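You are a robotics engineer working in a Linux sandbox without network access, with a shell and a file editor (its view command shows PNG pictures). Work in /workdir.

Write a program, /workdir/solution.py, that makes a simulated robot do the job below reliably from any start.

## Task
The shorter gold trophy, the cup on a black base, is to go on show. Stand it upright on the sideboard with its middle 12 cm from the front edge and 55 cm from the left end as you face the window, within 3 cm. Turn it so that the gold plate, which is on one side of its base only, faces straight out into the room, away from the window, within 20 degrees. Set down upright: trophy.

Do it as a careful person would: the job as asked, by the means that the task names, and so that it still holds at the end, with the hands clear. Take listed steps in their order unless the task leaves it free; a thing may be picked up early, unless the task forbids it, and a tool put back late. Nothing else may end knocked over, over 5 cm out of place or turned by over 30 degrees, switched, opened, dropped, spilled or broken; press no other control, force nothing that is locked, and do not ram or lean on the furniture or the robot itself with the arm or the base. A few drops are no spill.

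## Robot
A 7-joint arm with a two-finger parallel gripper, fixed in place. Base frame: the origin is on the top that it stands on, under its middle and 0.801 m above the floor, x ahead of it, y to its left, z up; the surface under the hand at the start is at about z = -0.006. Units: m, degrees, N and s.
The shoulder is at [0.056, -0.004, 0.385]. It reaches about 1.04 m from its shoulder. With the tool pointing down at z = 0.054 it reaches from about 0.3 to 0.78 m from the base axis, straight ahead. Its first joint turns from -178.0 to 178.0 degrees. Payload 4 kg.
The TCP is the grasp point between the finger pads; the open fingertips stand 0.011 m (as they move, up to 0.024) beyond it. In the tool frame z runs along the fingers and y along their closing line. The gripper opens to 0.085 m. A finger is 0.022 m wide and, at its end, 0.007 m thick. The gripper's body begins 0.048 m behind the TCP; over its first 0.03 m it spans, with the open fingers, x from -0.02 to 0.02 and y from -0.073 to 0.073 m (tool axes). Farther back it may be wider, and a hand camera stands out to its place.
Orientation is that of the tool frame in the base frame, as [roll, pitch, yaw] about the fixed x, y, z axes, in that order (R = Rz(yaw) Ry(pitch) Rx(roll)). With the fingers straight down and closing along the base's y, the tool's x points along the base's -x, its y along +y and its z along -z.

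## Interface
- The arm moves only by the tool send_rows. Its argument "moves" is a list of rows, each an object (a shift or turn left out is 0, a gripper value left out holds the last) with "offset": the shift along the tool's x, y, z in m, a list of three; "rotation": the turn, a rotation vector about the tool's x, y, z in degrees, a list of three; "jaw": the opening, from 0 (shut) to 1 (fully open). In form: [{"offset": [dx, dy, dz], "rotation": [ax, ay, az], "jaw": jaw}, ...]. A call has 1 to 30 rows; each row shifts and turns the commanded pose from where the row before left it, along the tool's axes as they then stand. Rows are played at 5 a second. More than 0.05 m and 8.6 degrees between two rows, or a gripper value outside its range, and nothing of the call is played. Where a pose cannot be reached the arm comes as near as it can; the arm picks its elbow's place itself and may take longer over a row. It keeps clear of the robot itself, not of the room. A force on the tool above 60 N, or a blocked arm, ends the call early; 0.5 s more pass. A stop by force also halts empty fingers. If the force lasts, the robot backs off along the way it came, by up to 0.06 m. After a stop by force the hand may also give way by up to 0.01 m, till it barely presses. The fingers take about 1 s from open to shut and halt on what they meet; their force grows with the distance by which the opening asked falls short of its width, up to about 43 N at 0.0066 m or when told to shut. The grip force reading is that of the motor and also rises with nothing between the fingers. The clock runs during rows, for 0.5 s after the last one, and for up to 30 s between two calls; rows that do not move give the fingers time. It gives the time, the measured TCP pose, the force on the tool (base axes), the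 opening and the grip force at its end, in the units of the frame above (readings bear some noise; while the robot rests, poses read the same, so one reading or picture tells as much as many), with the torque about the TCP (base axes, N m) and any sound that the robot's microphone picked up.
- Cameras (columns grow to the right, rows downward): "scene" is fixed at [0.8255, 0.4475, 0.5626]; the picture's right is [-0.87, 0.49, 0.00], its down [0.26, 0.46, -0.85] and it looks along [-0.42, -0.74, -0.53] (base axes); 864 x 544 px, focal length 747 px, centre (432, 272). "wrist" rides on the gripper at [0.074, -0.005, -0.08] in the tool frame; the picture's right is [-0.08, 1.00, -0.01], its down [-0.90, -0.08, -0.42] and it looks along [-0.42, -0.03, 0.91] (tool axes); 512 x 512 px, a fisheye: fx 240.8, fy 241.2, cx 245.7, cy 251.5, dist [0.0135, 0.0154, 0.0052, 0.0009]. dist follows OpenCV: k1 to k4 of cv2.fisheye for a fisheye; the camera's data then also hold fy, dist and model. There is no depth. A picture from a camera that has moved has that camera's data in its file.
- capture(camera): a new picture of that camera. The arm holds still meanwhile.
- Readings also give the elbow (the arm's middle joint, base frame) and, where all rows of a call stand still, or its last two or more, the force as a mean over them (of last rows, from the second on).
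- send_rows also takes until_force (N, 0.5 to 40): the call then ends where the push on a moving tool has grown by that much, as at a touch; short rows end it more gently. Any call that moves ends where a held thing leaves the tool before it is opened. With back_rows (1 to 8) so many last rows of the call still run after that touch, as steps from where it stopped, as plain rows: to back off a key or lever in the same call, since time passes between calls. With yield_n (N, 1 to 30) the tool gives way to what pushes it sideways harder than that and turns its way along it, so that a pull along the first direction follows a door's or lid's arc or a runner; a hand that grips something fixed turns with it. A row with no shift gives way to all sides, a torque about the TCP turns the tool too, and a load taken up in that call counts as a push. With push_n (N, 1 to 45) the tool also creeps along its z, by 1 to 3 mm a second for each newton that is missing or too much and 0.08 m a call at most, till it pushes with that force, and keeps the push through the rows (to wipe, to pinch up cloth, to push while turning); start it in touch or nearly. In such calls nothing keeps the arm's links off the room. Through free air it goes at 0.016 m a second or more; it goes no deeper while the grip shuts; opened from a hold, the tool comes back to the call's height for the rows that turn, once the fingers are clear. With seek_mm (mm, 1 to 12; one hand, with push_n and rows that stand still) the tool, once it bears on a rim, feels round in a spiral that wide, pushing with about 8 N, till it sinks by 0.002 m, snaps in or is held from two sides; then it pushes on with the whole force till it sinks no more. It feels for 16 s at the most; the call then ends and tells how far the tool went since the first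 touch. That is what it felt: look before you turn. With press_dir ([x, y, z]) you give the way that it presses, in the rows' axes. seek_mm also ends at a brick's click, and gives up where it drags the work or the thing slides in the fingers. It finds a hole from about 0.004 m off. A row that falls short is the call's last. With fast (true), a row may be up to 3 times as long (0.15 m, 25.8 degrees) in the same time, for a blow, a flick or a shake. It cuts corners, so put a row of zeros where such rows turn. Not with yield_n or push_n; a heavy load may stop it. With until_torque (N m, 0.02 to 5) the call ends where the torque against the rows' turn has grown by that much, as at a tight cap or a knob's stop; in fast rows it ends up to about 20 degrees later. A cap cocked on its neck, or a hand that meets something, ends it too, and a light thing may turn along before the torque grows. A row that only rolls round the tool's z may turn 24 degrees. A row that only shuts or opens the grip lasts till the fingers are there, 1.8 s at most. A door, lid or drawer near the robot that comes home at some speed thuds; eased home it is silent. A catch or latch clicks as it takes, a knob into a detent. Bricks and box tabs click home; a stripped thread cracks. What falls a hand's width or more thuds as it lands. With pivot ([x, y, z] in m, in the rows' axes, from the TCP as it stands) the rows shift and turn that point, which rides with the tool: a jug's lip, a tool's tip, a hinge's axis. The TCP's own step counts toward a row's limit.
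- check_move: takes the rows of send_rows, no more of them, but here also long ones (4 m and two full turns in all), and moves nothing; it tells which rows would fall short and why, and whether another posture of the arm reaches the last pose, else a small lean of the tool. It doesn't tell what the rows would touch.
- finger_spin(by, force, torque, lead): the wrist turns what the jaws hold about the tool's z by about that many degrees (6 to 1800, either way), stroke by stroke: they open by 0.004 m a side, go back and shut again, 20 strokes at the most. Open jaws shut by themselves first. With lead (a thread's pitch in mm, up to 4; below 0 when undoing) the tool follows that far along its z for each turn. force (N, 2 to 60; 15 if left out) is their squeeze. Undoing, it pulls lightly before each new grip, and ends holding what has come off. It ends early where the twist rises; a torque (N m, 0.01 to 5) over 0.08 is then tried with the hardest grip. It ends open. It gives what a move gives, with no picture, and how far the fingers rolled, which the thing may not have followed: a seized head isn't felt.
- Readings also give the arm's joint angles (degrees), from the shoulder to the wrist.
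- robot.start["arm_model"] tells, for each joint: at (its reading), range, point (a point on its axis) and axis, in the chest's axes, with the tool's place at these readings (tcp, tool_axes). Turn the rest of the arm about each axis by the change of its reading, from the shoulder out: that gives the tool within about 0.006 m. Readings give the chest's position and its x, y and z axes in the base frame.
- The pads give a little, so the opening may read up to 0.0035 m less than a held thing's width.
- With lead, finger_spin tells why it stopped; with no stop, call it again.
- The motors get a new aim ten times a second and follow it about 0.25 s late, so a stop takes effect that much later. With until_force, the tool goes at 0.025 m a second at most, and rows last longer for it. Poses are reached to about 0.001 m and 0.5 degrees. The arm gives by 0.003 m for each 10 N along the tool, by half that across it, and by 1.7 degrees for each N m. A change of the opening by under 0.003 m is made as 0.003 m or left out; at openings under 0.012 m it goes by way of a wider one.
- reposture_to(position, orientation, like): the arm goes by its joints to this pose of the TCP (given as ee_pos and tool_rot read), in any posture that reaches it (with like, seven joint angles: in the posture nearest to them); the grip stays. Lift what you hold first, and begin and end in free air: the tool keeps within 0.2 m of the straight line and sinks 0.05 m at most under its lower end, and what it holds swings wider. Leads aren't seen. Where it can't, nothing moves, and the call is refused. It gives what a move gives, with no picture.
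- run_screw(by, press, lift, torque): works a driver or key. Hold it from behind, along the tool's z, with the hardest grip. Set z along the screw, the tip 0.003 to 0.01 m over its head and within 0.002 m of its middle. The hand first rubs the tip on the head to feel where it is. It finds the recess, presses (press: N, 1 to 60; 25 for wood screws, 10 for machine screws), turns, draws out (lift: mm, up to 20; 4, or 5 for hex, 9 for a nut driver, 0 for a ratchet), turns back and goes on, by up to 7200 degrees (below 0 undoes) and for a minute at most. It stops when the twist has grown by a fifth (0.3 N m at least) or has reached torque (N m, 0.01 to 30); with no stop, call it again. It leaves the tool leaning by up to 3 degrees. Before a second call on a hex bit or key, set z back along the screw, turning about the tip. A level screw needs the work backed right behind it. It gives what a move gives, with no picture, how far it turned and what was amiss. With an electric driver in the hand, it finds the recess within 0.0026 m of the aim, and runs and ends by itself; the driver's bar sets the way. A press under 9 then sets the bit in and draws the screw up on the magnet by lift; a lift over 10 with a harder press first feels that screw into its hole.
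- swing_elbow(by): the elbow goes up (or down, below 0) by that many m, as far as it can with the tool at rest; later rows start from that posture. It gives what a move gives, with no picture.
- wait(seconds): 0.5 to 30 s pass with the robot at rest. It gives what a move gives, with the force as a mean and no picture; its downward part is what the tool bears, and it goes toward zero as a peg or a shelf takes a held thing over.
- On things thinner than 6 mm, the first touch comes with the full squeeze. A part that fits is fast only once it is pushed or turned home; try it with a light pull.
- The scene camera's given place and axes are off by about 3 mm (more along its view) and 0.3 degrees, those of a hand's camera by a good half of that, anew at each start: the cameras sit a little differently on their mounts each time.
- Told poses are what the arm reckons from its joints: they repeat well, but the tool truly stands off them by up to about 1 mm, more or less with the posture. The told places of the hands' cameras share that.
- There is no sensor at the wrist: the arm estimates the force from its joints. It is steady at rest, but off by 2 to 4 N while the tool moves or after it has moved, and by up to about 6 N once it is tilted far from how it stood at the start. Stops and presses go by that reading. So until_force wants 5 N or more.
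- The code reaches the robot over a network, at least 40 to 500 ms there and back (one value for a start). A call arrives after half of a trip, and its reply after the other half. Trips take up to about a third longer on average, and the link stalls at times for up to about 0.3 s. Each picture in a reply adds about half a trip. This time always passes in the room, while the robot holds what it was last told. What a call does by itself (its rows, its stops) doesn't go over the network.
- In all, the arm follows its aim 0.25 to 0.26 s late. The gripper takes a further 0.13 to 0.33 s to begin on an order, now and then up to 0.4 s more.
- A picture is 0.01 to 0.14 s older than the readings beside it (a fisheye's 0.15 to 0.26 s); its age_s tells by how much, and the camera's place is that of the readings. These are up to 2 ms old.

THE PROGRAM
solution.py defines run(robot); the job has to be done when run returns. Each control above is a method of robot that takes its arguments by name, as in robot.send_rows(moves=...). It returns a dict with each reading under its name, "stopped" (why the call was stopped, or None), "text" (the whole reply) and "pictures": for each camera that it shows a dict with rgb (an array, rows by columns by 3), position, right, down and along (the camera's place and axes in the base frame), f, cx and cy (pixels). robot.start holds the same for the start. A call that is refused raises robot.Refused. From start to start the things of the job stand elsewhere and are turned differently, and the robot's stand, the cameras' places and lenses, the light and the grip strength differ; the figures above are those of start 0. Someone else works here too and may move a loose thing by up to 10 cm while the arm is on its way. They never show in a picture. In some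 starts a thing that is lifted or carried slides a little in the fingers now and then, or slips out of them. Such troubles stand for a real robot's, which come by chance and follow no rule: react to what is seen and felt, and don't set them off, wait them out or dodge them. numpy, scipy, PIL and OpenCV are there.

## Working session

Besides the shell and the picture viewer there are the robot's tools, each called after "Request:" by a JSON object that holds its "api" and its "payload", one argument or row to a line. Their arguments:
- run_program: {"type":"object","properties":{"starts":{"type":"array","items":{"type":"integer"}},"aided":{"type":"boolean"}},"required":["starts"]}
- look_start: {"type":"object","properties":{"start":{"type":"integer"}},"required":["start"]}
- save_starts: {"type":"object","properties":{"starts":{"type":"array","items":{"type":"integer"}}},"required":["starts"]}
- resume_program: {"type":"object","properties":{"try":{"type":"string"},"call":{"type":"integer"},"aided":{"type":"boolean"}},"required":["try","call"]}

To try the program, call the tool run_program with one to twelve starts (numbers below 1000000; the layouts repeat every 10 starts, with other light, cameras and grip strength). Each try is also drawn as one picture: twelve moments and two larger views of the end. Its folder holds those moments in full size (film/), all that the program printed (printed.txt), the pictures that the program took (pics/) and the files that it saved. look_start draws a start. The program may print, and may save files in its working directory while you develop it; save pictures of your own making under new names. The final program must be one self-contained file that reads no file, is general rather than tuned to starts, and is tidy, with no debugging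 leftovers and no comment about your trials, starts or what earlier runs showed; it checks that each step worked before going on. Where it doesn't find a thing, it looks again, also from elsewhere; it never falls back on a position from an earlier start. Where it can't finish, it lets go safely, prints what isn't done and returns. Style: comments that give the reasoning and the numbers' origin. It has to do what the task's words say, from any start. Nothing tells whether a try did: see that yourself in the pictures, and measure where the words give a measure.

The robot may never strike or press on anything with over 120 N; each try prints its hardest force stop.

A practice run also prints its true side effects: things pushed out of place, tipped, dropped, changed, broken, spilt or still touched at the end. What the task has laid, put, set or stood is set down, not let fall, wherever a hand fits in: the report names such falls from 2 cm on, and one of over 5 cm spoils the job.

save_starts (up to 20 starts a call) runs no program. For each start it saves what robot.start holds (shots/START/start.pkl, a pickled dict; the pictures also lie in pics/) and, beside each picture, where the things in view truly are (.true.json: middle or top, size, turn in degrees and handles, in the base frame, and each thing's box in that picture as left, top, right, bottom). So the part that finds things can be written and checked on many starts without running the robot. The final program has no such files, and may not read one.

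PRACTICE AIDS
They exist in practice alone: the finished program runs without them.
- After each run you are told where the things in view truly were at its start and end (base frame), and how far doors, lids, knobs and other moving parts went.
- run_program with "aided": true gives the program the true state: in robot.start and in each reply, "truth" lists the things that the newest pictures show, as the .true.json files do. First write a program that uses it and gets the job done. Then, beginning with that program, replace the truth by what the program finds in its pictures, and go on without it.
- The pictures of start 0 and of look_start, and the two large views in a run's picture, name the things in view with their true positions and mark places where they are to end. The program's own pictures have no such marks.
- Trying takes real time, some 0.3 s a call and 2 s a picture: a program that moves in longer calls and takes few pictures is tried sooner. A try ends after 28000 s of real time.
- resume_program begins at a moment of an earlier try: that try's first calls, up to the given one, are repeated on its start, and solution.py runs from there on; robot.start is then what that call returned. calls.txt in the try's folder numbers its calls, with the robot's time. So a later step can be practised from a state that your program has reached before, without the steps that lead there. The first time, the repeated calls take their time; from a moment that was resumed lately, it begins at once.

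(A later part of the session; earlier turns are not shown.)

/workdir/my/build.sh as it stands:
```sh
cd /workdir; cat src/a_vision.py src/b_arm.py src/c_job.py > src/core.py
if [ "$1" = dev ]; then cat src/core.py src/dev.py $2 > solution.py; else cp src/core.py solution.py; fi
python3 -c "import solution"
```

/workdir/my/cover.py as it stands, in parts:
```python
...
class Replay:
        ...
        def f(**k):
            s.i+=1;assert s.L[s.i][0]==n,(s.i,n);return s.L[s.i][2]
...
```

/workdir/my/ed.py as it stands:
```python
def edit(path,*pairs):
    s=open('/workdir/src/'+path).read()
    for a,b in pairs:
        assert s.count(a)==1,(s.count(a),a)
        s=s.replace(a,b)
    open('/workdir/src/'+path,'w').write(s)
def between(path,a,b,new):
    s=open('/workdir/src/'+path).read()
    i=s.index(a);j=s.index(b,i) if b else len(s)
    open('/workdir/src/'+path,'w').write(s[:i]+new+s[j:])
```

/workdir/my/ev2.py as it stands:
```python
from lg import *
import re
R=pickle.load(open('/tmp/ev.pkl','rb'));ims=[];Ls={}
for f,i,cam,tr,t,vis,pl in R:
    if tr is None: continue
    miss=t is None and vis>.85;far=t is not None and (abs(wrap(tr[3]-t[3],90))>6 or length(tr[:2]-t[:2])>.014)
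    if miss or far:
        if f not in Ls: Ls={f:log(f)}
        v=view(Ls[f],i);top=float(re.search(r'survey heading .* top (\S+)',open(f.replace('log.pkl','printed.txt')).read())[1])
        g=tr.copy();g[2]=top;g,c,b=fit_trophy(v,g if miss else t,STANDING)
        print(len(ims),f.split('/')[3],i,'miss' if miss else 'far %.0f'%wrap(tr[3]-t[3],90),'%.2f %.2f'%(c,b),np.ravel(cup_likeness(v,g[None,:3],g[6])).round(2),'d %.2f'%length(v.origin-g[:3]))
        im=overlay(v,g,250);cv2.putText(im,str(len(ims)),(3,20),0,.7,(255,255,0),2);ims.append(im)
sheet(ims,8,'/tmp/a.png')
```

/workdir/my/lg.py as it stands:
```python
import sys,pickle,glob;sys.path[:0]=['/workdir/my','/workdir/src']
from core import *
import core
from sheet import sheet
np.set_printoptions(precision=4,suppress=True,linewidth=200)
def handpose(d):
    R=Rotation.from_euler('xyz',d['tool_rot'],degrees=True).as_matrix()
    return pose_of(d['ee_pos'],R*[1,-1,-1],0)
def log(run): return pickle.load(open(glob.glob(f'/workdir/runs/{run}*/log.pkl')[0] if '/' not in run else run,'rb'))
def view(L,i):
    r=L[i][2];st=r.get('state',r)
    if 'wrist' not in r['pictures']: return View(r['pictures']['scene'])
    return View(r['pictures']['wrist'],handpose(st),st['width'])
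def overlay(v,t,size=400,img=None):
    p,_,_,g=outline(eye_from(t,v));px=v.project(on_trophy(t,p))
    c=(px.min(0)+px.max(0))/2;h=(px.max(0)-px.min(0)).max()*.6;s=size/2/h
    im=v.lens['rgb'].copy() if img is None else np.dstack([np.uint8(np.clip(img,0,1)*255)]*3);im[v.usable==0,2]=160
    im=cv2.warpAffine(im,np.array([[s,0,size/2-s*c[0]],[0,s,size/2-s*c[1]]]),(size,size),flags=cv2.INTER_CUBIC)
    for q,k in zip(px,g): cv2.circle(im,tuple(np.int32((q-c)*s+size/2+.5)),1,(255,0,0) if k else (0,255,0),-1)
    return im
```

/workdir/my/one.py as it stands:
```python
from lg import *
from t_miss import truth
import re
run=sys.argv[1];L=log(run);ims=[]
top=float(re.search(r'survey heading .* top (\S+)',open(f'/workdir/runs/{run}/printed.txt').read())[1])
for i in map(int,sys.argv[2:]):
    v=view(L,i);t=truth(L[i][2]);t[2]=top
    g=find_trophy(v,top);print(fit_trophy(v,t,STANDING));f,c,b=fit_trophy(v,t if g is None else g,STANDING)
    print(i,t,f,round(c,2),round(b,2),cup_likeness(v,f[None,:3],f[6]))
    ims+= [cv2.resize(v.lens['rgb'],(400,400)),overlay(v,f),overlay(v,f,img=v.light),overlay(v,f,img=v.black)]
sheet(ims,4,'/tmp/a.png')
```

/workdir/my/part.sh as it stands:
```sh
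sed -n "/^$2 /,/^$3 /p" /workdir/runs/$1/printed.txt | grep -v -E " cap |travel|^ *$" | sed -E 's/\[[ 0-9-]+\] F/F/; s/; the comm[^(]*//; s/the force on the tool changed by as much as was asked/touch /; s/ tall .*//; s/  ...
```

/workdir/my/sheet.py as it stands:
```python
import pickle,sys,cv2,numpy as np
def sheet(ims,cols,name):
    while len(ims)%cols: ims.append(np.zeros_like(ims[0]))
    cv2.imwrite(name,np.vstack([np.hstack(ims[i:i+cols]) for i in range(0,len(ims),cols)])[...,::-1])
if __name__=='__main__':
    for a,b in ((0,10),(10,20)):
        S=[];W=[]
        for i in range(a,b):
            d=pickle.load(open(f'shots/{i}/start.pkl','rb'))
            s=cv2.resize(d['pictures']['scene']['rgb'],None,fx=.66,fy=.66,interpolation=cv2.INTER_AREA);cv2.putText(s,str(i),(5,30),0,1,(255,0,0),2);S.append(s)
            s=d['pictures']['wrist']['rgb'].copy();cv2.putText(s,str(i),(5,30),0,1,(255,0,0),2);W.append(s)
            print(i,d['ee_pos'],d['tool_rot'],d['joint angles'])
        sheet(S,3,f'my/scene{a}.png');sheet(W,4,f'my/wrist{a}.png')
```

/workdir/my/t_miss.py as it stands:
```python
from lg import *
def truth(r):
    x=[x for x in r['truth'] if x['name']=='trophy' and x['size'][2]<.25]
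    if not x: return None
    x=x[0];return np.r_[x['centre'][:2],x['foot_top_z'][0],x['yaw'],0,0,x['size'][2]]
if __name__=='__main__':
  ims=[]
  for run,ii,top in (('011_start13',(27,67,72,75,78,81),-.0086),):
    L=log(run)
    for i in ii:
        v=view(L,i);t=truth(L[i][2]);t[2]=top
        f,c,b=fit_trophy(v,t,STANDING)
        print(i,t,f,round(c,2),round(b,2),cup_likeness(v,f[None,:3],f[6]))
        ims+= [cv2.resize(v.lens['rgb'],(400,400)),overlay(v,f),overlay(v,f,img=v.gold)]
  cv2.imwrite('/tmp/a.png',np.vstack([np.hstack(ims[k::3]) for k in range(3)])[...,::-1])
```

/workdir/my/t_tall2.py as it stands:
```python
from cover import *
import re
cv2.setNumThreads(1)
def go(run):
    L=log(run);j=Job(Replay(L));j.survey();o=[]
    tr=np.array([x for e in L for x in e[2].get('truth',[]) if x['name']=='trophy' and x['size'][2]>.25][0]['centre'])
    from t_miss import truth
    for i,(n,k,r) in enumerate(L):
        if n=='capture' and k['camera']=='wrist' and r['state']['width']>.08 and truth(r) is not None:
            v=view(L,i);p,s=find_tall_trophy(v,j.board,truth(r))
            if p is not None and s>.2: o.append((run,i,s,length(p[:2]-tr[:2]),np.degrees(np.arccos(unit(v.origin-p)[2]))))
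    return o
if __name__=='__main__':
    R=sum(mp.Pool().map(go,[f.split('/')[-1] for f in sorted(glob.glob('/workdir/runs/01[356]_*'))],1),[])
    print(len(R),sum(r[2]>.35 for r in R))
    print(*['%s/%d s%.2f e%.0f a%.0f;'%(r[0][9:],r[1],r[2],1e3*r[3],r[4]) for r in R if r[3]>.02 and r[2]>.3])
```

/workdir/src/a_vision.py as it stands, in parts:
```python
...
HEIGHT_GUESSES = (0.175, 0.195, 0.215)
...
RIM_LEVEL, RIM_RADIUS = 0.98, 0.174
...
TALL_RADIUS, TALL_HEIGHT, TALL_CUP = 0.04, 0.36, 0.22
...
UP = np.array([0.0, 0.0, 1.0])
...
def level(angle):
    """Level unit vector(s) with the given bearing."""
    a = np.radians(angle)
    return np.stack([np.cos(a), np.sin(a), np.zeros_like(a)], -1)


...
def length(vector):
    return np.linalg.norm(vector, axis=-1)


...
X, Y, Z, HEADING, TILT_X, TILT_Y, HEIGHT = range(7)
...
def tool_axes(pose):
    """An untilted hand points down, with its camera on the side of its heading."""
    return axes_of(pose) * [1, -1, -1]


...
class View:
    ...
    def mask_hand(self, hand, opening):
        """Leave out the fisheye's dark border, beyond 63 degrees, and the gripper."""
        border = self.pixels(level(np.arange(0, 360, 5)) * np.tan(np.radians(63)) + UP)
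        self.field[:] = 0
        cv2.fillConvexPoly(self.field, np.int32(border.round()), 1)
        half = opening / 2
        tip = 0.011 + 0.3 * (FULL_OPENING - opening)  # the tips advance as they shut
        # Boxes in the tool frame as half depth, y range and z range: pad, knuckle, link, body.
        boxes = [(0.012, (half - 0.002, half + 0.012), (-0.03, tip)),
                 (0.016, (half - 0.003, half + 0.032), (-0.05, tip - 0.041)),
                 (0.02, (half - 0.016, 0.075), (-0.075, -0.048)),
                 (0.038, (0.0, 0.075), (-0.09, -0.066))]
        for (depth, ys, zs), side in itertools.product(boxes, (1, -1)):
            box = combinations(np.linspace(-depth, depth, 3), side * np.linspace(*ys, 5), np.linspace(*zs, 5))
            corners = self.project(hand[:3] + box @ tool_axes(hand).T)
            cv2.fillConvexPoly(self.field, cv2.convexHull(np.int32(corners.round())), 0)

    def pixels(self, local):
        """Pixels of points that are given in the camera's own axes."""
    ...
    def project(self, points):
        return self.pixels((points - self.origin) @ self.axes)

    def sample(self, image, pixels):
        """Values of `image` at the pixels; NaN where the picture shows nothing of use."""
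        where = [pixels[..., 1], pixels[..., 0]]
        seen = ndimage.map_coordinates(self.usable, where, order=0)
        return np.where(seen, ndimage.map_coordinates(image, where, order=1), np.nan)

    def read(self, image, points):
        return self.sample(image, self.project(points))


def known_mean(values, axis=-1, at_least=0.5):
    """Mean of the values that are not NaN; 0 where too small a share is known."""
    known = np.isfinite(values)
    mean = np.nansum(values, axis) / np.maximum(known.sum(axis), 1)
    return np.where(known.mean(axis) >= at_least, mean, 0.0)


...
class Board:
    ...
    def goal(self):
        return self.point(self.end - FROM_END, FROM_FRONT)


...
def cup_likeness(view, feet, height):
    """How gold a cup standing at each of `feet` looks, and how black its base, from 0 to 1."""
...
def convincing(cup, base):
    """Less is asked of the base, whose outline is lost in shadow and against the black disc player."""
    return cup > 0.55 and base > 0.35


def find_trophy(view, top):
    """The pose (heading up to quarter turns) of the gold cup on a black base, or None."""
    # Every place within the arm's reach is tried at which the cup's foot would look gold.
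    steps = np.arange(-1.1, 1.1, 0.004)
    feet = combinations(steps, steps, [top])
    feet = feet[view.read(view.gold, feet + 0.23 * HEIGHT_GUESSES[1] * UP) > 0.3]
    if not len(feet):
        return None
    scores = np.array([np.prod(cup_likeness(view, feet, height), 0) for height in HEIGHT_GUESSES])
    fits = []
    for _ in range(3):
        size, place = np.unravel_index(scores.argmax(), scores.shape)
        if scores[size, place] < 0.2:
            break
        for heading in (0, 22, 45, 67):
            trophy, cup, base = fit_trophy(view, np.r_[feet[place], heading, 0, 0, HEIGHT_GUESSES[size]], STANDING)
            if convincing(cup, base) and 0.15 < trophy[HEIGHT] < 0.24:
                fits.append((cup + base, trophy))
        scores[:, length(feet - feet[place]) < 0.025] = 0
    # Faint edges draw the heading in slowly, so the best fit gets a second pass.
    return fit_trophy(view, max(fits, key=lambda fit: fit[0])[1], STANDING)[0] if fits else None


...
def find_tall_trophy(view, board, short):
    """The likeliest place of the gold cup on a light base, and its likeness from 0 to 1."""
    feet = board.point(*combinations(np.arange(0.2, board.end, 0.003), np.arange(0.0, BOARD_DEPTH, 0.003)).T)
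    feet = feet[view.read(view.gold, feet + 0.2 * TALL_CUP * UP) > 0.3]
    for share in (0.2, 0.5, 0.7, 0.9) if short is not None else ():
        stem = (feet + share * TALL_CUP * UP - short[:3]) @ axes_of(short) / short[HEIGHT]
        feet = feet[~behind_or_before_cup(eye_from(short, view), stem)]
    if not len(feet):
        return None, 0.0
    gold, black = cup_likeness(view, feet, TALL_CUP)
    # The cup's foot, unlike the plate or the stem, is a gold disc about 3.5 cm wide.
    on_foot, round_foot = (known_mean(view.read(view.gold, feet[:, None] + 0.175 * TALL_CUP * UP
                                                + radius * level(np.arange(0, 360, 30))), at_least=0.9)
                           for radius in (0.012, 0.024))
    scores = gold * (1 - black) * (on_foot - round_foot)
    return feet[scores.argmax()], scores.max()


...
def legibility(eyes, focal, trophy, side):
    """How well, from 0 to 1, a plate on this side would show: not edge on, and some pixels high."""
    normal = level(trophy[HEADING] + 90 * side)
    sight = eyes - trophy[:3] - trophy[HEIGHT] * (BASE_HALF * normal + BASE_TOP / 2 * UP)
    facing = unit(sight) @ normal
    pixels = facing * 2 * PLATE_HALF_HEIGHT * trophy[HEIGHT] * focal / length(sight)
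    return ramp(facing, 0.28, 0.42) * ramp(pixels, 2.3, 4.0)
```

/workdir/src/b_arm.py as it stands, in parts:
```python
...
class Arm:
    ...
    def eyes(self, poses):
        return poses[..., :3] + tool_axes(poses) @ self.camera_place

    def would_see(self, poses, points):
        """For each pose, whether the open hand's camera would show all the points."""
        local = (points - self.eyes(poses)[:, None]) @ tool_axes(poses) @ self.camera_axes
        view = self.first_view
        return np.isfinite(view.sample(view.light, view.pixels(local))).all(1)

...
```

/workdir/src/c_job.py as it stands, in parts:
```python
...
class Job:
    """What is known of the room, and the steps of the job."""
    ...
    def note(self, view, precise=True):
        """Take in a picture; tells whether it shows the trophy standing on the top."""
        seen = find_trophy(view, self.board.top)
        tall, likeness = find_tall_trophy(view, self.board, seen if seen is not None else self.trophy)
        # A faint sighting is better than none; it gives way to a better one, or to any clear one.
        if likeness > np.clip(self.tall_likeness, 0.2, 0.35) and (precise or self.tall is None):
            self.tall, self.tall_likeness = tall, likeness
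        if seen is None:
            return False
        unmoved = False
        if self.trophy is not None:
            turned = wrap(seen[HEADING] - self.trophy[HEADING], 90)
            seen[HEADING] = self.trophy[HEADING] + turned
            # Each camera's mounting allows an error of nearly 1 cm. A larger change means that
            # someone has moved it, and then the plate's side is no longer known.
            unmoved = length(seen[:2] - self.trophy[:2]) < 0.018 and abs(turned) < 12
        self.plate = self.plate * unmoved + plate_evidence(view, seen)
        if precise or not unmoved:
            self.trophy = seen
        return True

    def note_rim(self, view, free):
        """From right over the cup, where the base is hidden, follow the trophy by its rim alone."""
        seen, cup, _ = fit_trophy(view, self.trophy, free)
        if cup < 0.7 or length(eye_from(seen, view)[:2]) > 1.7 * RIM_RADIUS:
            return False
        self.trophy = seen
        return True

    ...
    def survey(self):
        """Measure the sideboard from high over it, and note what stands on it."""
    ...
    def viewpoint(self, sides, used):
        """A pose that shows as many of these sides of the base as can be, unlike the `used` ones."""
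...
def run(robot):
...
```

View /tmp/a.png

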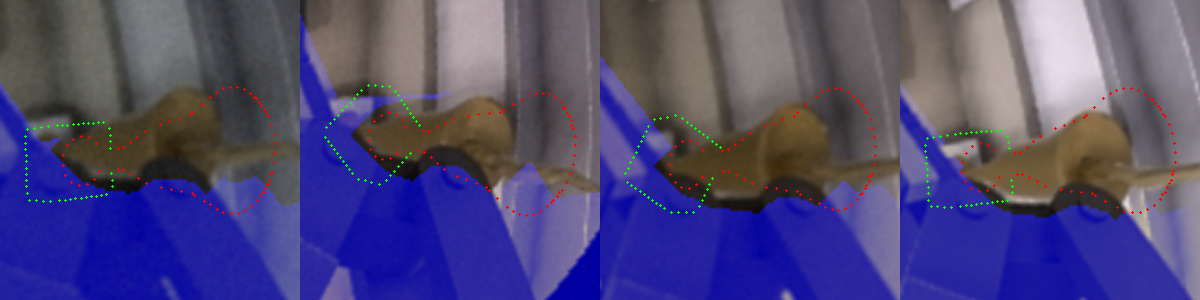

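```bash
cd /workdir/my && python3 - <<'E'
from ed import *
between('a_vision.py','    on_foot, round_foot = (','    return feet[scores.argmax()], scores.max()','''    rings = feet[:, None] + 0.175 * TALL_CUP * UP + np.multiply.outer((0.012, 0.024), level(np.arange(0, 360, 30)))[:, None]
    gold_within = known_mean(view.read(view.gold, rings[0]), at_least=0.9)
    bare_around = known_mean(view.read(1 - view.gold, rings[1]), at_least=0.9)
    scores = gold * (1 - black) * (gold_within + bare_around - 1)
''')
edit('a_vision.py',('''    rings = feet[:, None] + 0.175 * TALL_CUP * UP + np.multiply.outer((0.012, 0.024), level(np.arange(0, 360, 30)))[:, None]
''','''    discs, circle = feet[:, None] + 0.175 * TALL_CUP * UP, level(np.arange(0, 360, 30))
'''),('rings[0]','discs + 0.012 * circle'),('rings[1]','discs + 0.024 * circle'))
E
sh build.sh; python3 t_tall2.py; sh build.sh dev src/topple.py
```

```text
374 342
42/122 s0.59 e20 a59;
```

Request:
{"api": "run_program", "payload": {
  "starts": [10,26],
  "aided": true
}}

```text
start 10: the program ran to its end; ended at 155 s after 80 calls; force stops 0; side effects: trophy small tipped; picture: runs/019_start10/film.png
truly, at the start (base frame, m): trophy middle [0.531, -0.16, 0.085], turned 109.0 degrees; sideboard top top [0.114, -0.081, -0.006], turned 179.0 degrees; trophy middle [0.796, -0.277, 0.147], turned 179.0 degrees
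truly, at the end (base frame, m): trophy middle [0.658, -0.011, 0.023], turned 54.0 degrees; sideboard top top [0.114, -0.081, -0.006], turned 179.0 degrees
truly, parts that move: louvred window shutter slides from 0 (shut) to 560 (open) mm: 0 at the start, 0 to 0 on the way, 0 at the end; disc player power button slides from 0 (shut) to 3 (open) mm: -0 at the start, -0 to -0 on the way, -0 at the end; disc player play button slides from 0 (shut) to 3 (open) mm: -0 at the start, -0 to -0 on the way, -0 at the end; disc player eject button slides from 0 (shut) to 3 (open) mm: -0 at the start, -0 to -0 on the way, -0 at the end; disc tray slides from 0 (shut) to 148 (open) mm: 0 at the start, 0 to 0 on the way, 0 at the end

start 26: the program ran to its end; ended at 193 s after 85 calls; force stops 0; side effects: none; picture: runs/019_start26/film.png
truly, at the start (base frame, m): trophy middle [0.542, 0.342, 0.083], turned -94.0 degrees; sideboard top top [0.09, -0.064, -0.01], turned -135.0 degrees; disc player power button middle [0.581, 0.546, 0.02], slid to -0.0 (shut 0.0, open 0.003)
truly, at the end (base frame, m): trophy middle [0.442, 0.427, 0.083], turned -135.0 degrees; sideboard top top [0.09, -0.064, -0.01], turned -135.0 degrees
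truly, parts that move: disc player power button slides from 0 (shut) to 3 (open) mm: -0 at the start, -0 to -0 on the way, -0 at the end; louvred window shutter slides from 0 (shut) to 560 (open) mm: 0 at the start, 0 to 0 on the way, 0 at the end; disc player play button slides from 0 (shut) to 3 (open) mm: -0 at the start, -0 to -0 on the way, -0 at the end; disc player eject button slides from 0 (shut) to 3 (open) mm: -0 at the start, -0 to -0 on the way, -0 at the end; disc tray slides from 0 (shut) to 148 (open) mm: 0 at the start, 0 to 0 on the way, 0 at the end
```

```bash
cd /workdir && python3 my/sum.py $(ls runs | tail -1 | cut -c1-3) | sed 's/slide/s/g'; sh my/build.sh; cmp solution.py src/core.py && echo clean
```

```text
10 G ... TILT68@24 STANDUPFalse EPISODE failed the trophy stands where the hand cannot take it safely
26 G G ... TILT71@24 s(1,-2) STANDUPTrue G ... LEFT@67 s(-1,1) ok| G G G held-false(-10,43) ok|
clean
```

```bash
cd /workdir && sh my/part.sh 019_start10 29 46 | cut -c1-150; sh my/part.sh 019_start26 72 86 | cut -c1-150
```

```text
 > note False [ 0.5944 -0.096 -0.005 -17.6793 0. 0. 0.1824] plate [ 1. 0. -0.31 0. ]
 > note True [ 0.7889 -0.2761 -0.005 -3.2943 0. 0. 0.1977] plate [ 0. -1. -0. 0.]
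31  10 71.1 [0.6484, -0.1343, 0.2537] F [2.0, -1.7, -2.4] 0.0852 0.0 ([0.658, -0.011, 0.023], 54.0, 88, [-0.012, 0.058])
 > note False [ 0.7889 -0.2761 -0.005 -3.2943 0. 0. 0.1977] plate [ 0. -1. -0. 0.]
 > note False [ 0.7889 -0.2761 -0.005 -3.2943 0. 0. 0.1977] plate [ 0. -1. -0. 0.]
 > plan_raising [ 0.7166 0.0715 0.0252 54.0226 0. 0. ]
34  30 79.4 [0.7146, 0.0721, 0.1547] F [-0.2, 0.6, -1.1] 0.0852 0.0 ([0.658, -0.011, 0.023], 54.0, 88, [-0.012, 0.058])
35  1 80.2 [0.7147, 0.072, 0.1549] F [-0.2, 0.6, -1.1] 0.0852 0.0 ([0.658, -0.011, 0.023], 54.0, 88, [-0.012, 0.058])
 > stand_up False
37  14 84.0 [0.5501, -0.0164, 0.4045] F [1.9, -1.1, -0.6] 0.0852 0.0 ([0.658, -0.011, 0.023], 54.0, 88, [-0.012, 0.058])
 > note False [ 0.6029 -0.0852 0.0222 54.0226 -71.1629 51.6599 0.1977] plate [0. 0. 0. 0.]
 > note False [ 0.6029 -0.0852 0.0222 54.0226 -71.1629 51.6599 0.1977] plate [0. 0. 0. 0.]
40  10 88.0 [0.7216, 0.102, 0.4055] F [0.3, 0.5, -2.2] 0.0852 0.1 ([0.658, -0.011, 0.023], 54.0, 88, [-0.012, 0.058])
 > note False [ 0.6029 -0.0852 0.0222 54.0226 -71.1629 51.6599 0.1977] plate [0. 0. 0. 0.]
 > note False [ 0.6029 -0.0852 0.0222 54.0226 -71.1629 51.6599 0.1977] plate [0. 0. 0. 0.]
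43  13 92.7 [0.498, -0.1451, 0.4043] F [0.8, 0.4, -0.1] 0.0852 0.0 ([0.658, -0.011, 0.023], 54.0, 88, [-0.012, 0.058])
 > note False [ 0.6029 -0.0852 0.0222 54.0226 -71.1629 51.6599 0.1977] plate [0. 0. 0. 0.]
 > note False [ 0.6029 -0.0852 0.0222 54.0226 -71.1629 51.6599 0.1977] plate [0. 0. 0. 0.]
46  14 97.9 [0.603, 0.2334, 0.4045] F [1.0, -0.2, -1.4] 0.0852 0.1 ([0.658, -0.011, 0.023], 54.0, 88, [-0.012, 0.058])

 > note True [ 0.4409 0.4314 -0.0155 44.628 0. 0. 0.186 ] plate [-0.89 1. 0. 0. ]
73  29 162.4 [0.3413, 0.604, 0.23] F [0.8, -1.7, -1.2] 0.0848 0.0 ([0.442, 0.427, 0.083], -135.0, 0, [-0.01, 0.176])
 > note True [ 0.443 0.4215 -0.0155 43.619 0. 0. 0.1761] plate [0. 1. 0. 0.]
75  16 167.0 [0.3452, 0.3626, 0.3943] F [0.4, -0.2, 1.0] 0.0848 0.0 ([0.442, 0.427, 0.083], -135.0, 0, [-0.01, 0.176])
EPISODE ok
 > plan_grip (array([ 0.443 , 0.4215, 0.1461, -62.2504, -0. , -0. ]), np.float64(-24.57576718283761)) gap 0.145
 > plan_grip (array([ 0.443 , 0.4215, 0.1461, -42.2504, -0. , -0. ]), np.float64(-43.20923737866016)) gap 0.143
 > plan_grip (array([ 0.443 , 0.4215, 0.1461, -72.2504, -0. , -0. ]), np.float64(20.03856933919873)) gap 0.145
76  22 172.4 [0.4433, 0.4221, 0.2103] F [0.0, -0.8, 0.2] 0.0848 0.1 ([0.442, 0.427, 0.083], -135.0, 0, [-0.01, 0.176])
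77 reposture_to 0 173.9 [0.4435, 0.4226, 0.2103] F [-0.4, -0.7, 0.2] 0.0848 0.0 ([0.442, 0.427, 0.083], -135.0, 0, [-0.01, 0.176])
 > note True [ 0.441 0.4328 -0.0155 44.2491 0. 0. 0.1865] plate [0. 1. 0. 0.]
79  7 176.6 [0.4432, 0.422, 0.2251] F [0.4, -1.5, -1.3] 0.0848 0.1 ([0.442, 0.427, 0.083], -135.0, 0, [-0.01, 0.176])
 > see_held False [ 0.4407 0.4322 -0.0007 44.2491 -0. -0. 0.1865] rim [-0.0105 -0.0008 0.043 ]
The cup has slipped out of the fingers.
80  30 183.2 [0.3294, 0.5695, 0.1179] F [0.9, -2.2, 0.0] 0.0848 0.1 ([0.442, 0.427, 0.083], -135.0, 0, [-0.01, 0.176])
81  7 185.2 [0.3275, 0.573, 0.1059] F [0.5, -1.3, 0.5] 0.0848 0.1 ([0.442, 0.427, 0.083], -135.0, 0, [-0.01, 0.176])
82  6 186.9 [0.3276, 0.573, 0.106] F [0.5, -1.2, 0.4] 0.0848 0.0 ([0.442, 0.427, 0.083], -135.0, 0, [-0.01, 0.176])
EPISODE 1
 > note False [ 0.4407 0.4322 -0.0007 44.2491 -0. -0. 0.1865] plate [0. 1. 0. 0.]
 > note True [ 0.4407 0.4322 -0.0007 44.2491 -0. -0. 0.1865] plate [-1. 1.22 0. 0. ]
85  22 193.0 [0.3437, 0.3625, 0.3947] F [1.9, -1.2, -0.2] 0.0848 0.0 ([0.442, 0.427, 0.083], -135.0, 0, [-0.01, 0.176])
EPISODE ok
```

```bash
cd /workdir/my && python3 one.py 019_start10 30 && cp /tmp/a.png /tmp/b.png && python3 one.py 019_start26 74 && python3 -c "
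import cv2,numpy as np;cv2.imwrite('/tmp/a.png',cv2.resize(np.vstack([cv2.imread('/tmp/b.png'),cv2.imread('/tmp/a.png')]),None,fx=.8,fy=.8,interpolation=cv2.INTER_AREA))"
```

```text
(array([ 0.658, -0.011, -0.005, 54.   ,  0.   ,  0.   ,  0.183]), 0.0, 0.0)
30 [ 0.658 -0.011 -0.005 54.     0.     0.     0.183] [ 0.7895 -0.2751 -0.005   3.6568  0.      0.      0.1982] 0.53 0.45 (array([0.9585]), array([0.0226]))
(array([   0.4429,    0.4217,   -0.0155, -136.387 ,    0.    ,    0.    ,    0.1762]), np.float64(0.88), np.float64(0.7719298245614035))
74 [   0.442     0.427    -0.0155 -135.        0.        0.        0.186 ] [ 0.443   0.4215 -0.0155 43.6285  0.      0.      0.1761] 0.88 0.78 (array([0.9953]), array([1.]))
```

View /tmp/a.png

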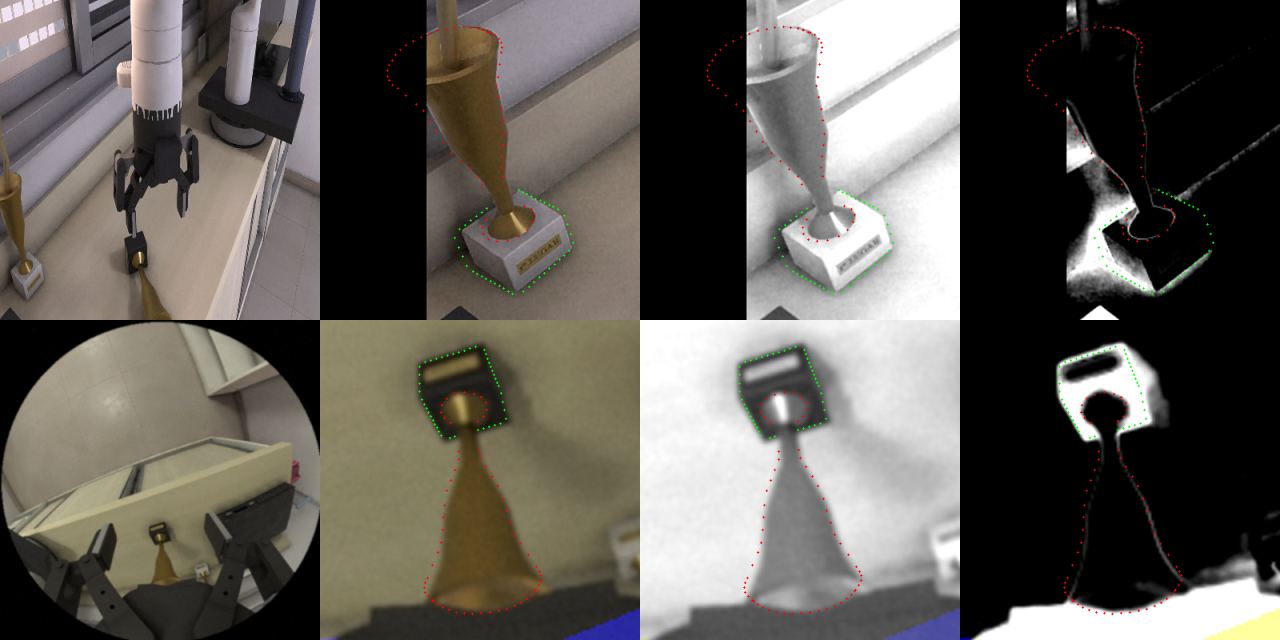

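```bash
cd /workdir/my && cat > t_vp.py <<'E'
from cover import *
def go(run):
    j=Job(Replay(log(run)));j.survey();o=run[9:]+':';t0=j.trophy.copy()
    for t in (t0,np.r_[j.board.goal(),j.board.heading+90,0,0,t0[6]]):
        j.trophy=t
        for s in range(4):
            p=j.viewpoint([s],[]);o+='-' if p is None else '%d'%min(9,10*legibility(j.arm.eyes(p),240,t,s))
        o+=' '
    return o
if __name__=='__main__': print(*mp.Pool().map(go,[f.split('/')[-1] for f in sorted(glob.glob('/workdir/runs/013_*'))]))
E
python3 t_vp.py; python3 - <<'E'
from ed import *
edit('a_vision.py',('''            if convincing(cup, base) and 0.15 < trophy[HEIGHT] < 0.24:
''','''            # The fitted base itself must be black: a shadow beside the other trophy's is not enough.
            black = cup_likeness(view, trophy[None, :3], trophy[HEIGHT])[1][0]
            if convincing(cup, base) and black > 0.3 and 0.15 < trophy[HEIGHT] < 0.24:
'''))
edit('b_arm.py',('''would show all the points."""''','''would show all the points, 15 pixels clear of the gripper."""'''),
('''        return np.isfinite(view.sample(view.light, view.pixels(local))).all(1)''','''        return (view.sample(ndimage.distance_transform_edt(view.field), view.pixels(local)) > 15).all(1)'''))
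edit('c_job.py',('> 1.7 * RIM_RADIUS','> 1.9 * RIM_RADIUS'))
E
sh build.sh; python3 t_vp.py; python3 ev.py 011 013 019 | cut -c1-700
```

```text
21:-99- 9997  22:998- 999-  23:--99 999-  24:9-99 999-  26:999- 9999  27:9999 9997  28:-99- 9997  29:-99- 9997  30:99-9 999-  31:--99 999-  32:999- 999-  35:-999 999- 
21:-99- 9997  22:999- 999-  23:--99 999-  24:9-99 999-  26:999- 9999  27:9999 9997  28:-99- 9997  29:-99- 9997  30:99-9 999-  31:--99 999-  32:999- 999-  35:-999 999- 
wrist 207 missed [('011_start13', 7), ('011_start13', 30), ('011_start13', 32), ('011_start13', 46), ('011_start16', 9), ('013_start23', 7), ('013_start24', 7), ('013_start24', 27), ('013_start26', 9), ('013_start27', 5), ('013_start29', 9), ('013_start35', 28), ('019_start26', 9)]
[[ 0.0031  0.0058  0.0141  0.3646]
 [ 0.7749  2.6016  5.7507 25.8879]
 [ 0.0008  0.0053  0.0112  0.0265]]
far [('011_start13', 27), ('013_start35', 7), ('019_start26', 48), ('019_start26', 50)]
plate 53 []
scene 9 missed []
[[0.0037 0.0088 0.0097 0.01  ]
 [0.5931 0.7765 0.8141 0.8235]
 [0.0006 0.0015 0.0016 0.0017]]
far []
plate 5 []
false []
```

```bash
cd /workdir/my && sed -i 's/if miss or far:/if far:/; s/length(tr\[:2\]-t\[:2\])>.014)/length(tr[:2]-t[:2])>.009 or abs(tr[6]-t[6])>.006)/' ev2.py && sed -i "s/'d %.2f'%length(v.origin-g\[:3\])/(1e3*(t-tr))[[0,1,6]].round()/" ev2.py && sed -i 's/overlay(v,g,250)/overlay(v,g,200)/; s/sheet(ims,8/sheet(ims,6/' ev2.py && python3 ev2.py
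```

```text
0 011_start13 27 far -1 0.64 0.96 [0.87 1.  ] [12.  7.  1.]
1 011_start13 67 far -0 0.72 0.96 [0.85 1.  ] [6. 9. 3.]
2 013_start26 33 far 1 0.86 0.79 [0.99 1.  ] [  0.  -5. -11.]
3 013_start27 3 far -1 1.00 0.98 [0.4 1. ] [-1.  2. -8.]
4 013_start35 3 far -2 1.00 0.72 [1.   0.97] [ 5.  6. -6.]
5 013_start35 7 far -26 0.89 0.34 [1.   0.37] [ 270. -245.    8.]
6 019_start26 45 far 0 0.82 0.98 [0.96 1.  ] [ 1. -6. -8.]
7 019_start26 48 far -18 0.73 0.68 [0.97 1.  ] [ 11.  -4. -18.]
8 019_start26 50 far 1 0.84 0.67 [0.96 0.89] [ 11. -11. -27.]
9 019_start26 74 far 1 0.88 0.78 [1. 1.] [  1.  -5. -10.]
10 019_start26 84 far -0 0.96 0.98 [0.96 1.  ] [-4. -9.  2.]
```

View /tmp/a.png

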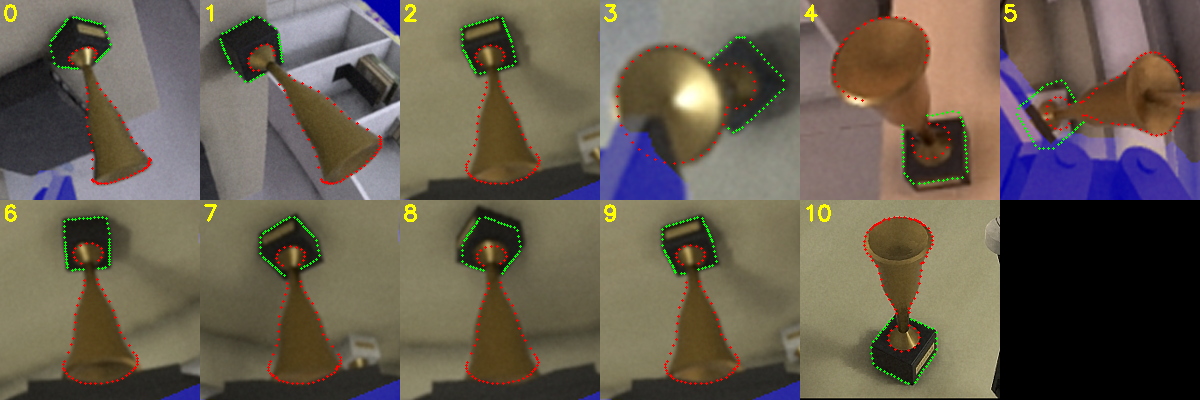

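```bash
cd /workdir/my && cat > t_body.py <<'E'
from lg import *
A=[];ims=[]
for f in sorted(glob.glob('/workdir/runs/013_*/log.pkl')):
    L=log(f);vs=[(view(L,i),handpose(L[i][2]['state'])) for i in range(len(L)) if L[i][0]=='capture' and L[i][1]['camera']=='wrist' and L[i][2]['state']['width']>.08]
    v,h=vs[0];m=np.percentile([w.light for w,_ in vs],75,axis=0);R=tool_axes(h);o=[]
    xs=np.arange(0,.07,.0003)
    for y in(-.02,-.01,0,.01,.02):
        P=h[:3]+np.c_[xs,0*xs+y,0*xs-.066]@R.T;px=v.project(P)
        l=ndimage.map_coordinates(m,[px[:,1],px[:,0]],order=1);o.append(xs[np.argmax((l>.7)&(xs>.02))])
    print(f.split('/')[3],((v.origin-h[:3])@R).round(4),np.round(o,4))
    im=np.dstack([np.uint8(np.clip(m*170,0,255))]*3);im[v.field==0,2]=160;ims.append(cv2.resize(im[256:],None,fx=.6,fy=.6))
sheet(ims[:8],4,'/tmp/a.png')
E
python3 t_body.py
```

```text
013_start21 [ 0.0778  0.0048 -0.082 ] [0.042  0.039  0.0462 0.0462 0.0579]
013_start22 [ 0.0832 -0.0037 -0.086 ] [0.0597 0.0465 0.0459 0.0411 0.0564]
013_start23 [ 0.0783 -0.0008 -0.086 ] [0.0555 0.0402 0.0411 0.0396 0.0549]
013_start24 [ 0.0736  0.0043 -0.0821] [0.0522 0.0345 0.042  0.0423 0.0549]
013_start26 [ 0.0773 -0.0004 -0.0806] [0.0573 0.0444 0.0474 0.0438 0.0459]
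013_start27 [ 0.0761  0.0026 -0.0828] [0.0528 0.0378 0.0432 0.0438 0.0558]
013_start28 [ 0.0787 -0.0024 -0.0831] [0.0561 0.0423 0.0444 0.0423 0.0555]
013_start29 [ 0.0788  0.0024 -0.0843] [0.0534 0.0372 0.0405 0.0417 0.0564]
013_start30 [ 0.0746 -0.0035 -0.0811] [0.0546 0.042  0.0441 0.0381 0.0537]
013_start31 [ 0.0753  0.0022 -0.0808] [0.0555 0.0414 0.0453 0.0432 0.0552]
013_start32 [ 0.0773 -0.0047 -0.0808] [0.0582 0.0462 0.0459 0.039  0.0561]
013_start35 [ 0.0746 -0.0043 -0.0832] [0.0549 0.0417 0.0429 0.0384 0.0519]
```

View /tmp/a.png

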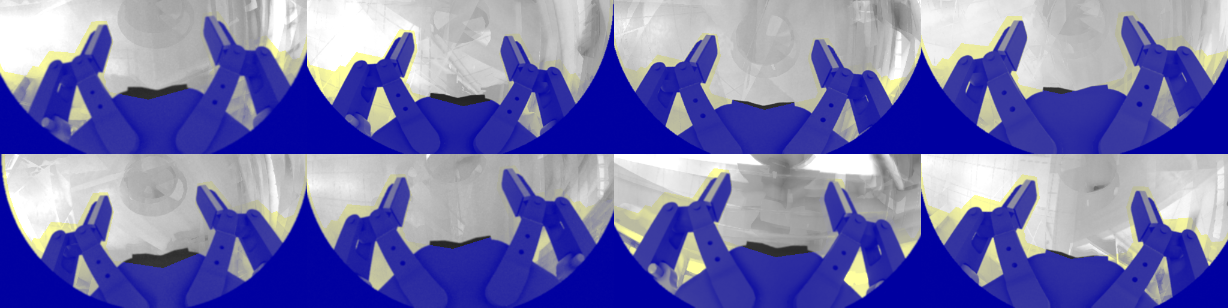

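```bash
cd /workdir/my && python3 - <<'E'
from ed import *
edit('a_vision.py',('pad, knuckle, link, body.','pad, knuckle, link, palm, body.'),
('''                 (0.038, (0.0, 0.075)''','''                 (0.02, (0.0, 0.04), (-0.075, -0.052)),
                 (0.038, (0.0, 0.075)'''),
('''def find_trophy(view, top):
    """The pose (heading up to quarter turns) of the gold cup on a black base, or None."""''','''def find_trophy(view, top, tall=None):
    """The pose (heading up to quarter turns) of the gold cup on a black base, or None.

    It is not sought at `tall`, where the other trophy is known to stand.
    """'''),
('''    feet = feet[view.read(view.gold, feet + 0.23 * HEIGHT_GUESSES[1] * UP) > 0.3]
''','''    feet = feet[view.read(view.gold, feet + 0.23 * HEIGHT_GUESSES[1] * UP) > 0.3]
    if tall is not None:
        feet = feet[length(feet - tall) > TALL_RADIUS]
'''),('black > 0.3 and','black > 0.5 and'))
edit('c_job.py',('seen = find_trophy(view, self.board.top)','seen = find_trophy(view, self.board.top, self.tall)'))
E
sh build.sh; python3 t_vp.py; python3 ev.py 011 013 015 019 | cut -c1-900
```

```text
21:-99- 9997  22:999- 999-  23:--99 999-  24:9-99 999-  26:999- 9998  27:9999 9997  28:-99- 9997  29:-99- 9997  30:99-9 999-  31:--99 999-  32:999- 999-  35:-999 999- 
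wrist 570 missed [('011_start13', 7), ('011_start13', 30), ('011_start13', 32), ('011_start13', 46), ('011_start13', 104), ('011_start16', 9), ('013_start21', 10), ('013_start23', 7), ('013_start24', 7), ('013_start24', 15), ('013_start24', 27), ('013_start26', 9), ('013_start27', 5), ('013_start29', 9), ('013_start35', 7), ('013_start35', 28), ('013_start35', 43), ('015_start11', 10), ('015_start11', 96), ('015_start13', 7), ('015_start18', 136), ('015_start28', 130), ('015_start30', 210), ('015_start35', 7), ('015_start35', 30), ('019_start26', 9)]
[[0.0029 0.0054 0.0073 0.0141]
 [0.5718 2.0821 2.7972 7.3275]
 [0.0007 0.0033 0.0069 0.0199]]
far [('011_start13', 27)]
plate 148 [(('015_start13', 5), 2, array([-0.  , -0.  , -0.11, -0.  ]))]
scene 14 missed []
[[0.0037 0.0083 0.0097 0.01  ]
 [0.3996 0.7472 0.8083 0.8235]
 [0.0006 0.0014 0.0016 0.0017]]
far []
plate 10 []
false []
```

```bash
cd /workdir && cmp solution.py src/core.py; wc -l solution.py && cat my/build.sh && cat src/topple.py && cat my/score.py
```

```text
1146 solution.py
cd /workdir; cat src/a_vision.py src/b_arm.py src/c_job.py > src/core.py
if [ "$1" = dev ]; then cat src/core.py src/dev.py $2 > solution.py; else cp src/core.py solution.py; fi
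python3 -c "import solution"

def _run(robot):
    rng = np.random.default_rng(int(abs(robot.start['ee_pos'][0]) * 1e4))
    job = Job(robot); job.survey(); job.survey = lambda: None
    b = job.board; real_goal = b.goal; real_turns = job.turns_needed
    for e in range(2):
        try:
            g = b.point(b.end - rng.uniform(.62, .7), rng.uniform(.15, .28))
            b.goal = lambda: g
            job.turns_needed = lambda: np.array([rng.uniform(-90, 90)])
            for k in range(40):
                grip, turn = job.plan_grip()
                end = carried(grip, job.trophy, job.track(turn))[-1]
                H = job.trophy[HEIGHT]; good = None
                for d in rng.permutation([0, 180]):
                    toward = end[HEADING] + d
                    edge = g + BASE_HALF * H * level(toward); rim = g + RIM_LEVEL * H * UP
                    arc = edge + Rotation.from_rotvec(np.outer(np.linspace(0, 80, 13), level(toward + 90)), degrees=True).apply(rim - edge)
                    way = end + np.c_[arc - rim, np.zeros_like(arc)]
                    if np.isfinite(job.strain(way)) and b.behind_front(arc[-1]) > .04: good = way
                if good is not None: break
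            job.take(grip); job.carry(turn); job.set_down()
            job.arm.glide(good[1:] - good[0] + job.arm.pose); job.arm.set_opening(FULL_OPENING); job.let_go()
            b.goal = real_goal; job.turns_needed = real_turns
            print('EPISODE', e)
            job.search(); job.do(); print('EPISODE ok')
        except CannotFinish as t:
            print('EPISODE failed', t); job.let_go(); return
import sys,numpy as np,glob
G={0:(.715,.012,179),1:(.393,.518,-136),2:(.488,.452,-139),3:(.495,.497,-137),4:(.394,.509,-133),5:(.452,.559,-135),6:(.441,.434,-135),7:(.654,.158,-173),8:(.393,.488,-136),9:(.413,.509,-131)}
for a in sys.argv[1:]:
    k,x,y,t=map(float,a.split(','));g=G[int(k)%10];print('%d: %.0f mm %.0f deg;'%(k,1e3*np.hypot(x-g[0],y-g[1]),(t-g[2]+180)%360-180),end=' ')
```

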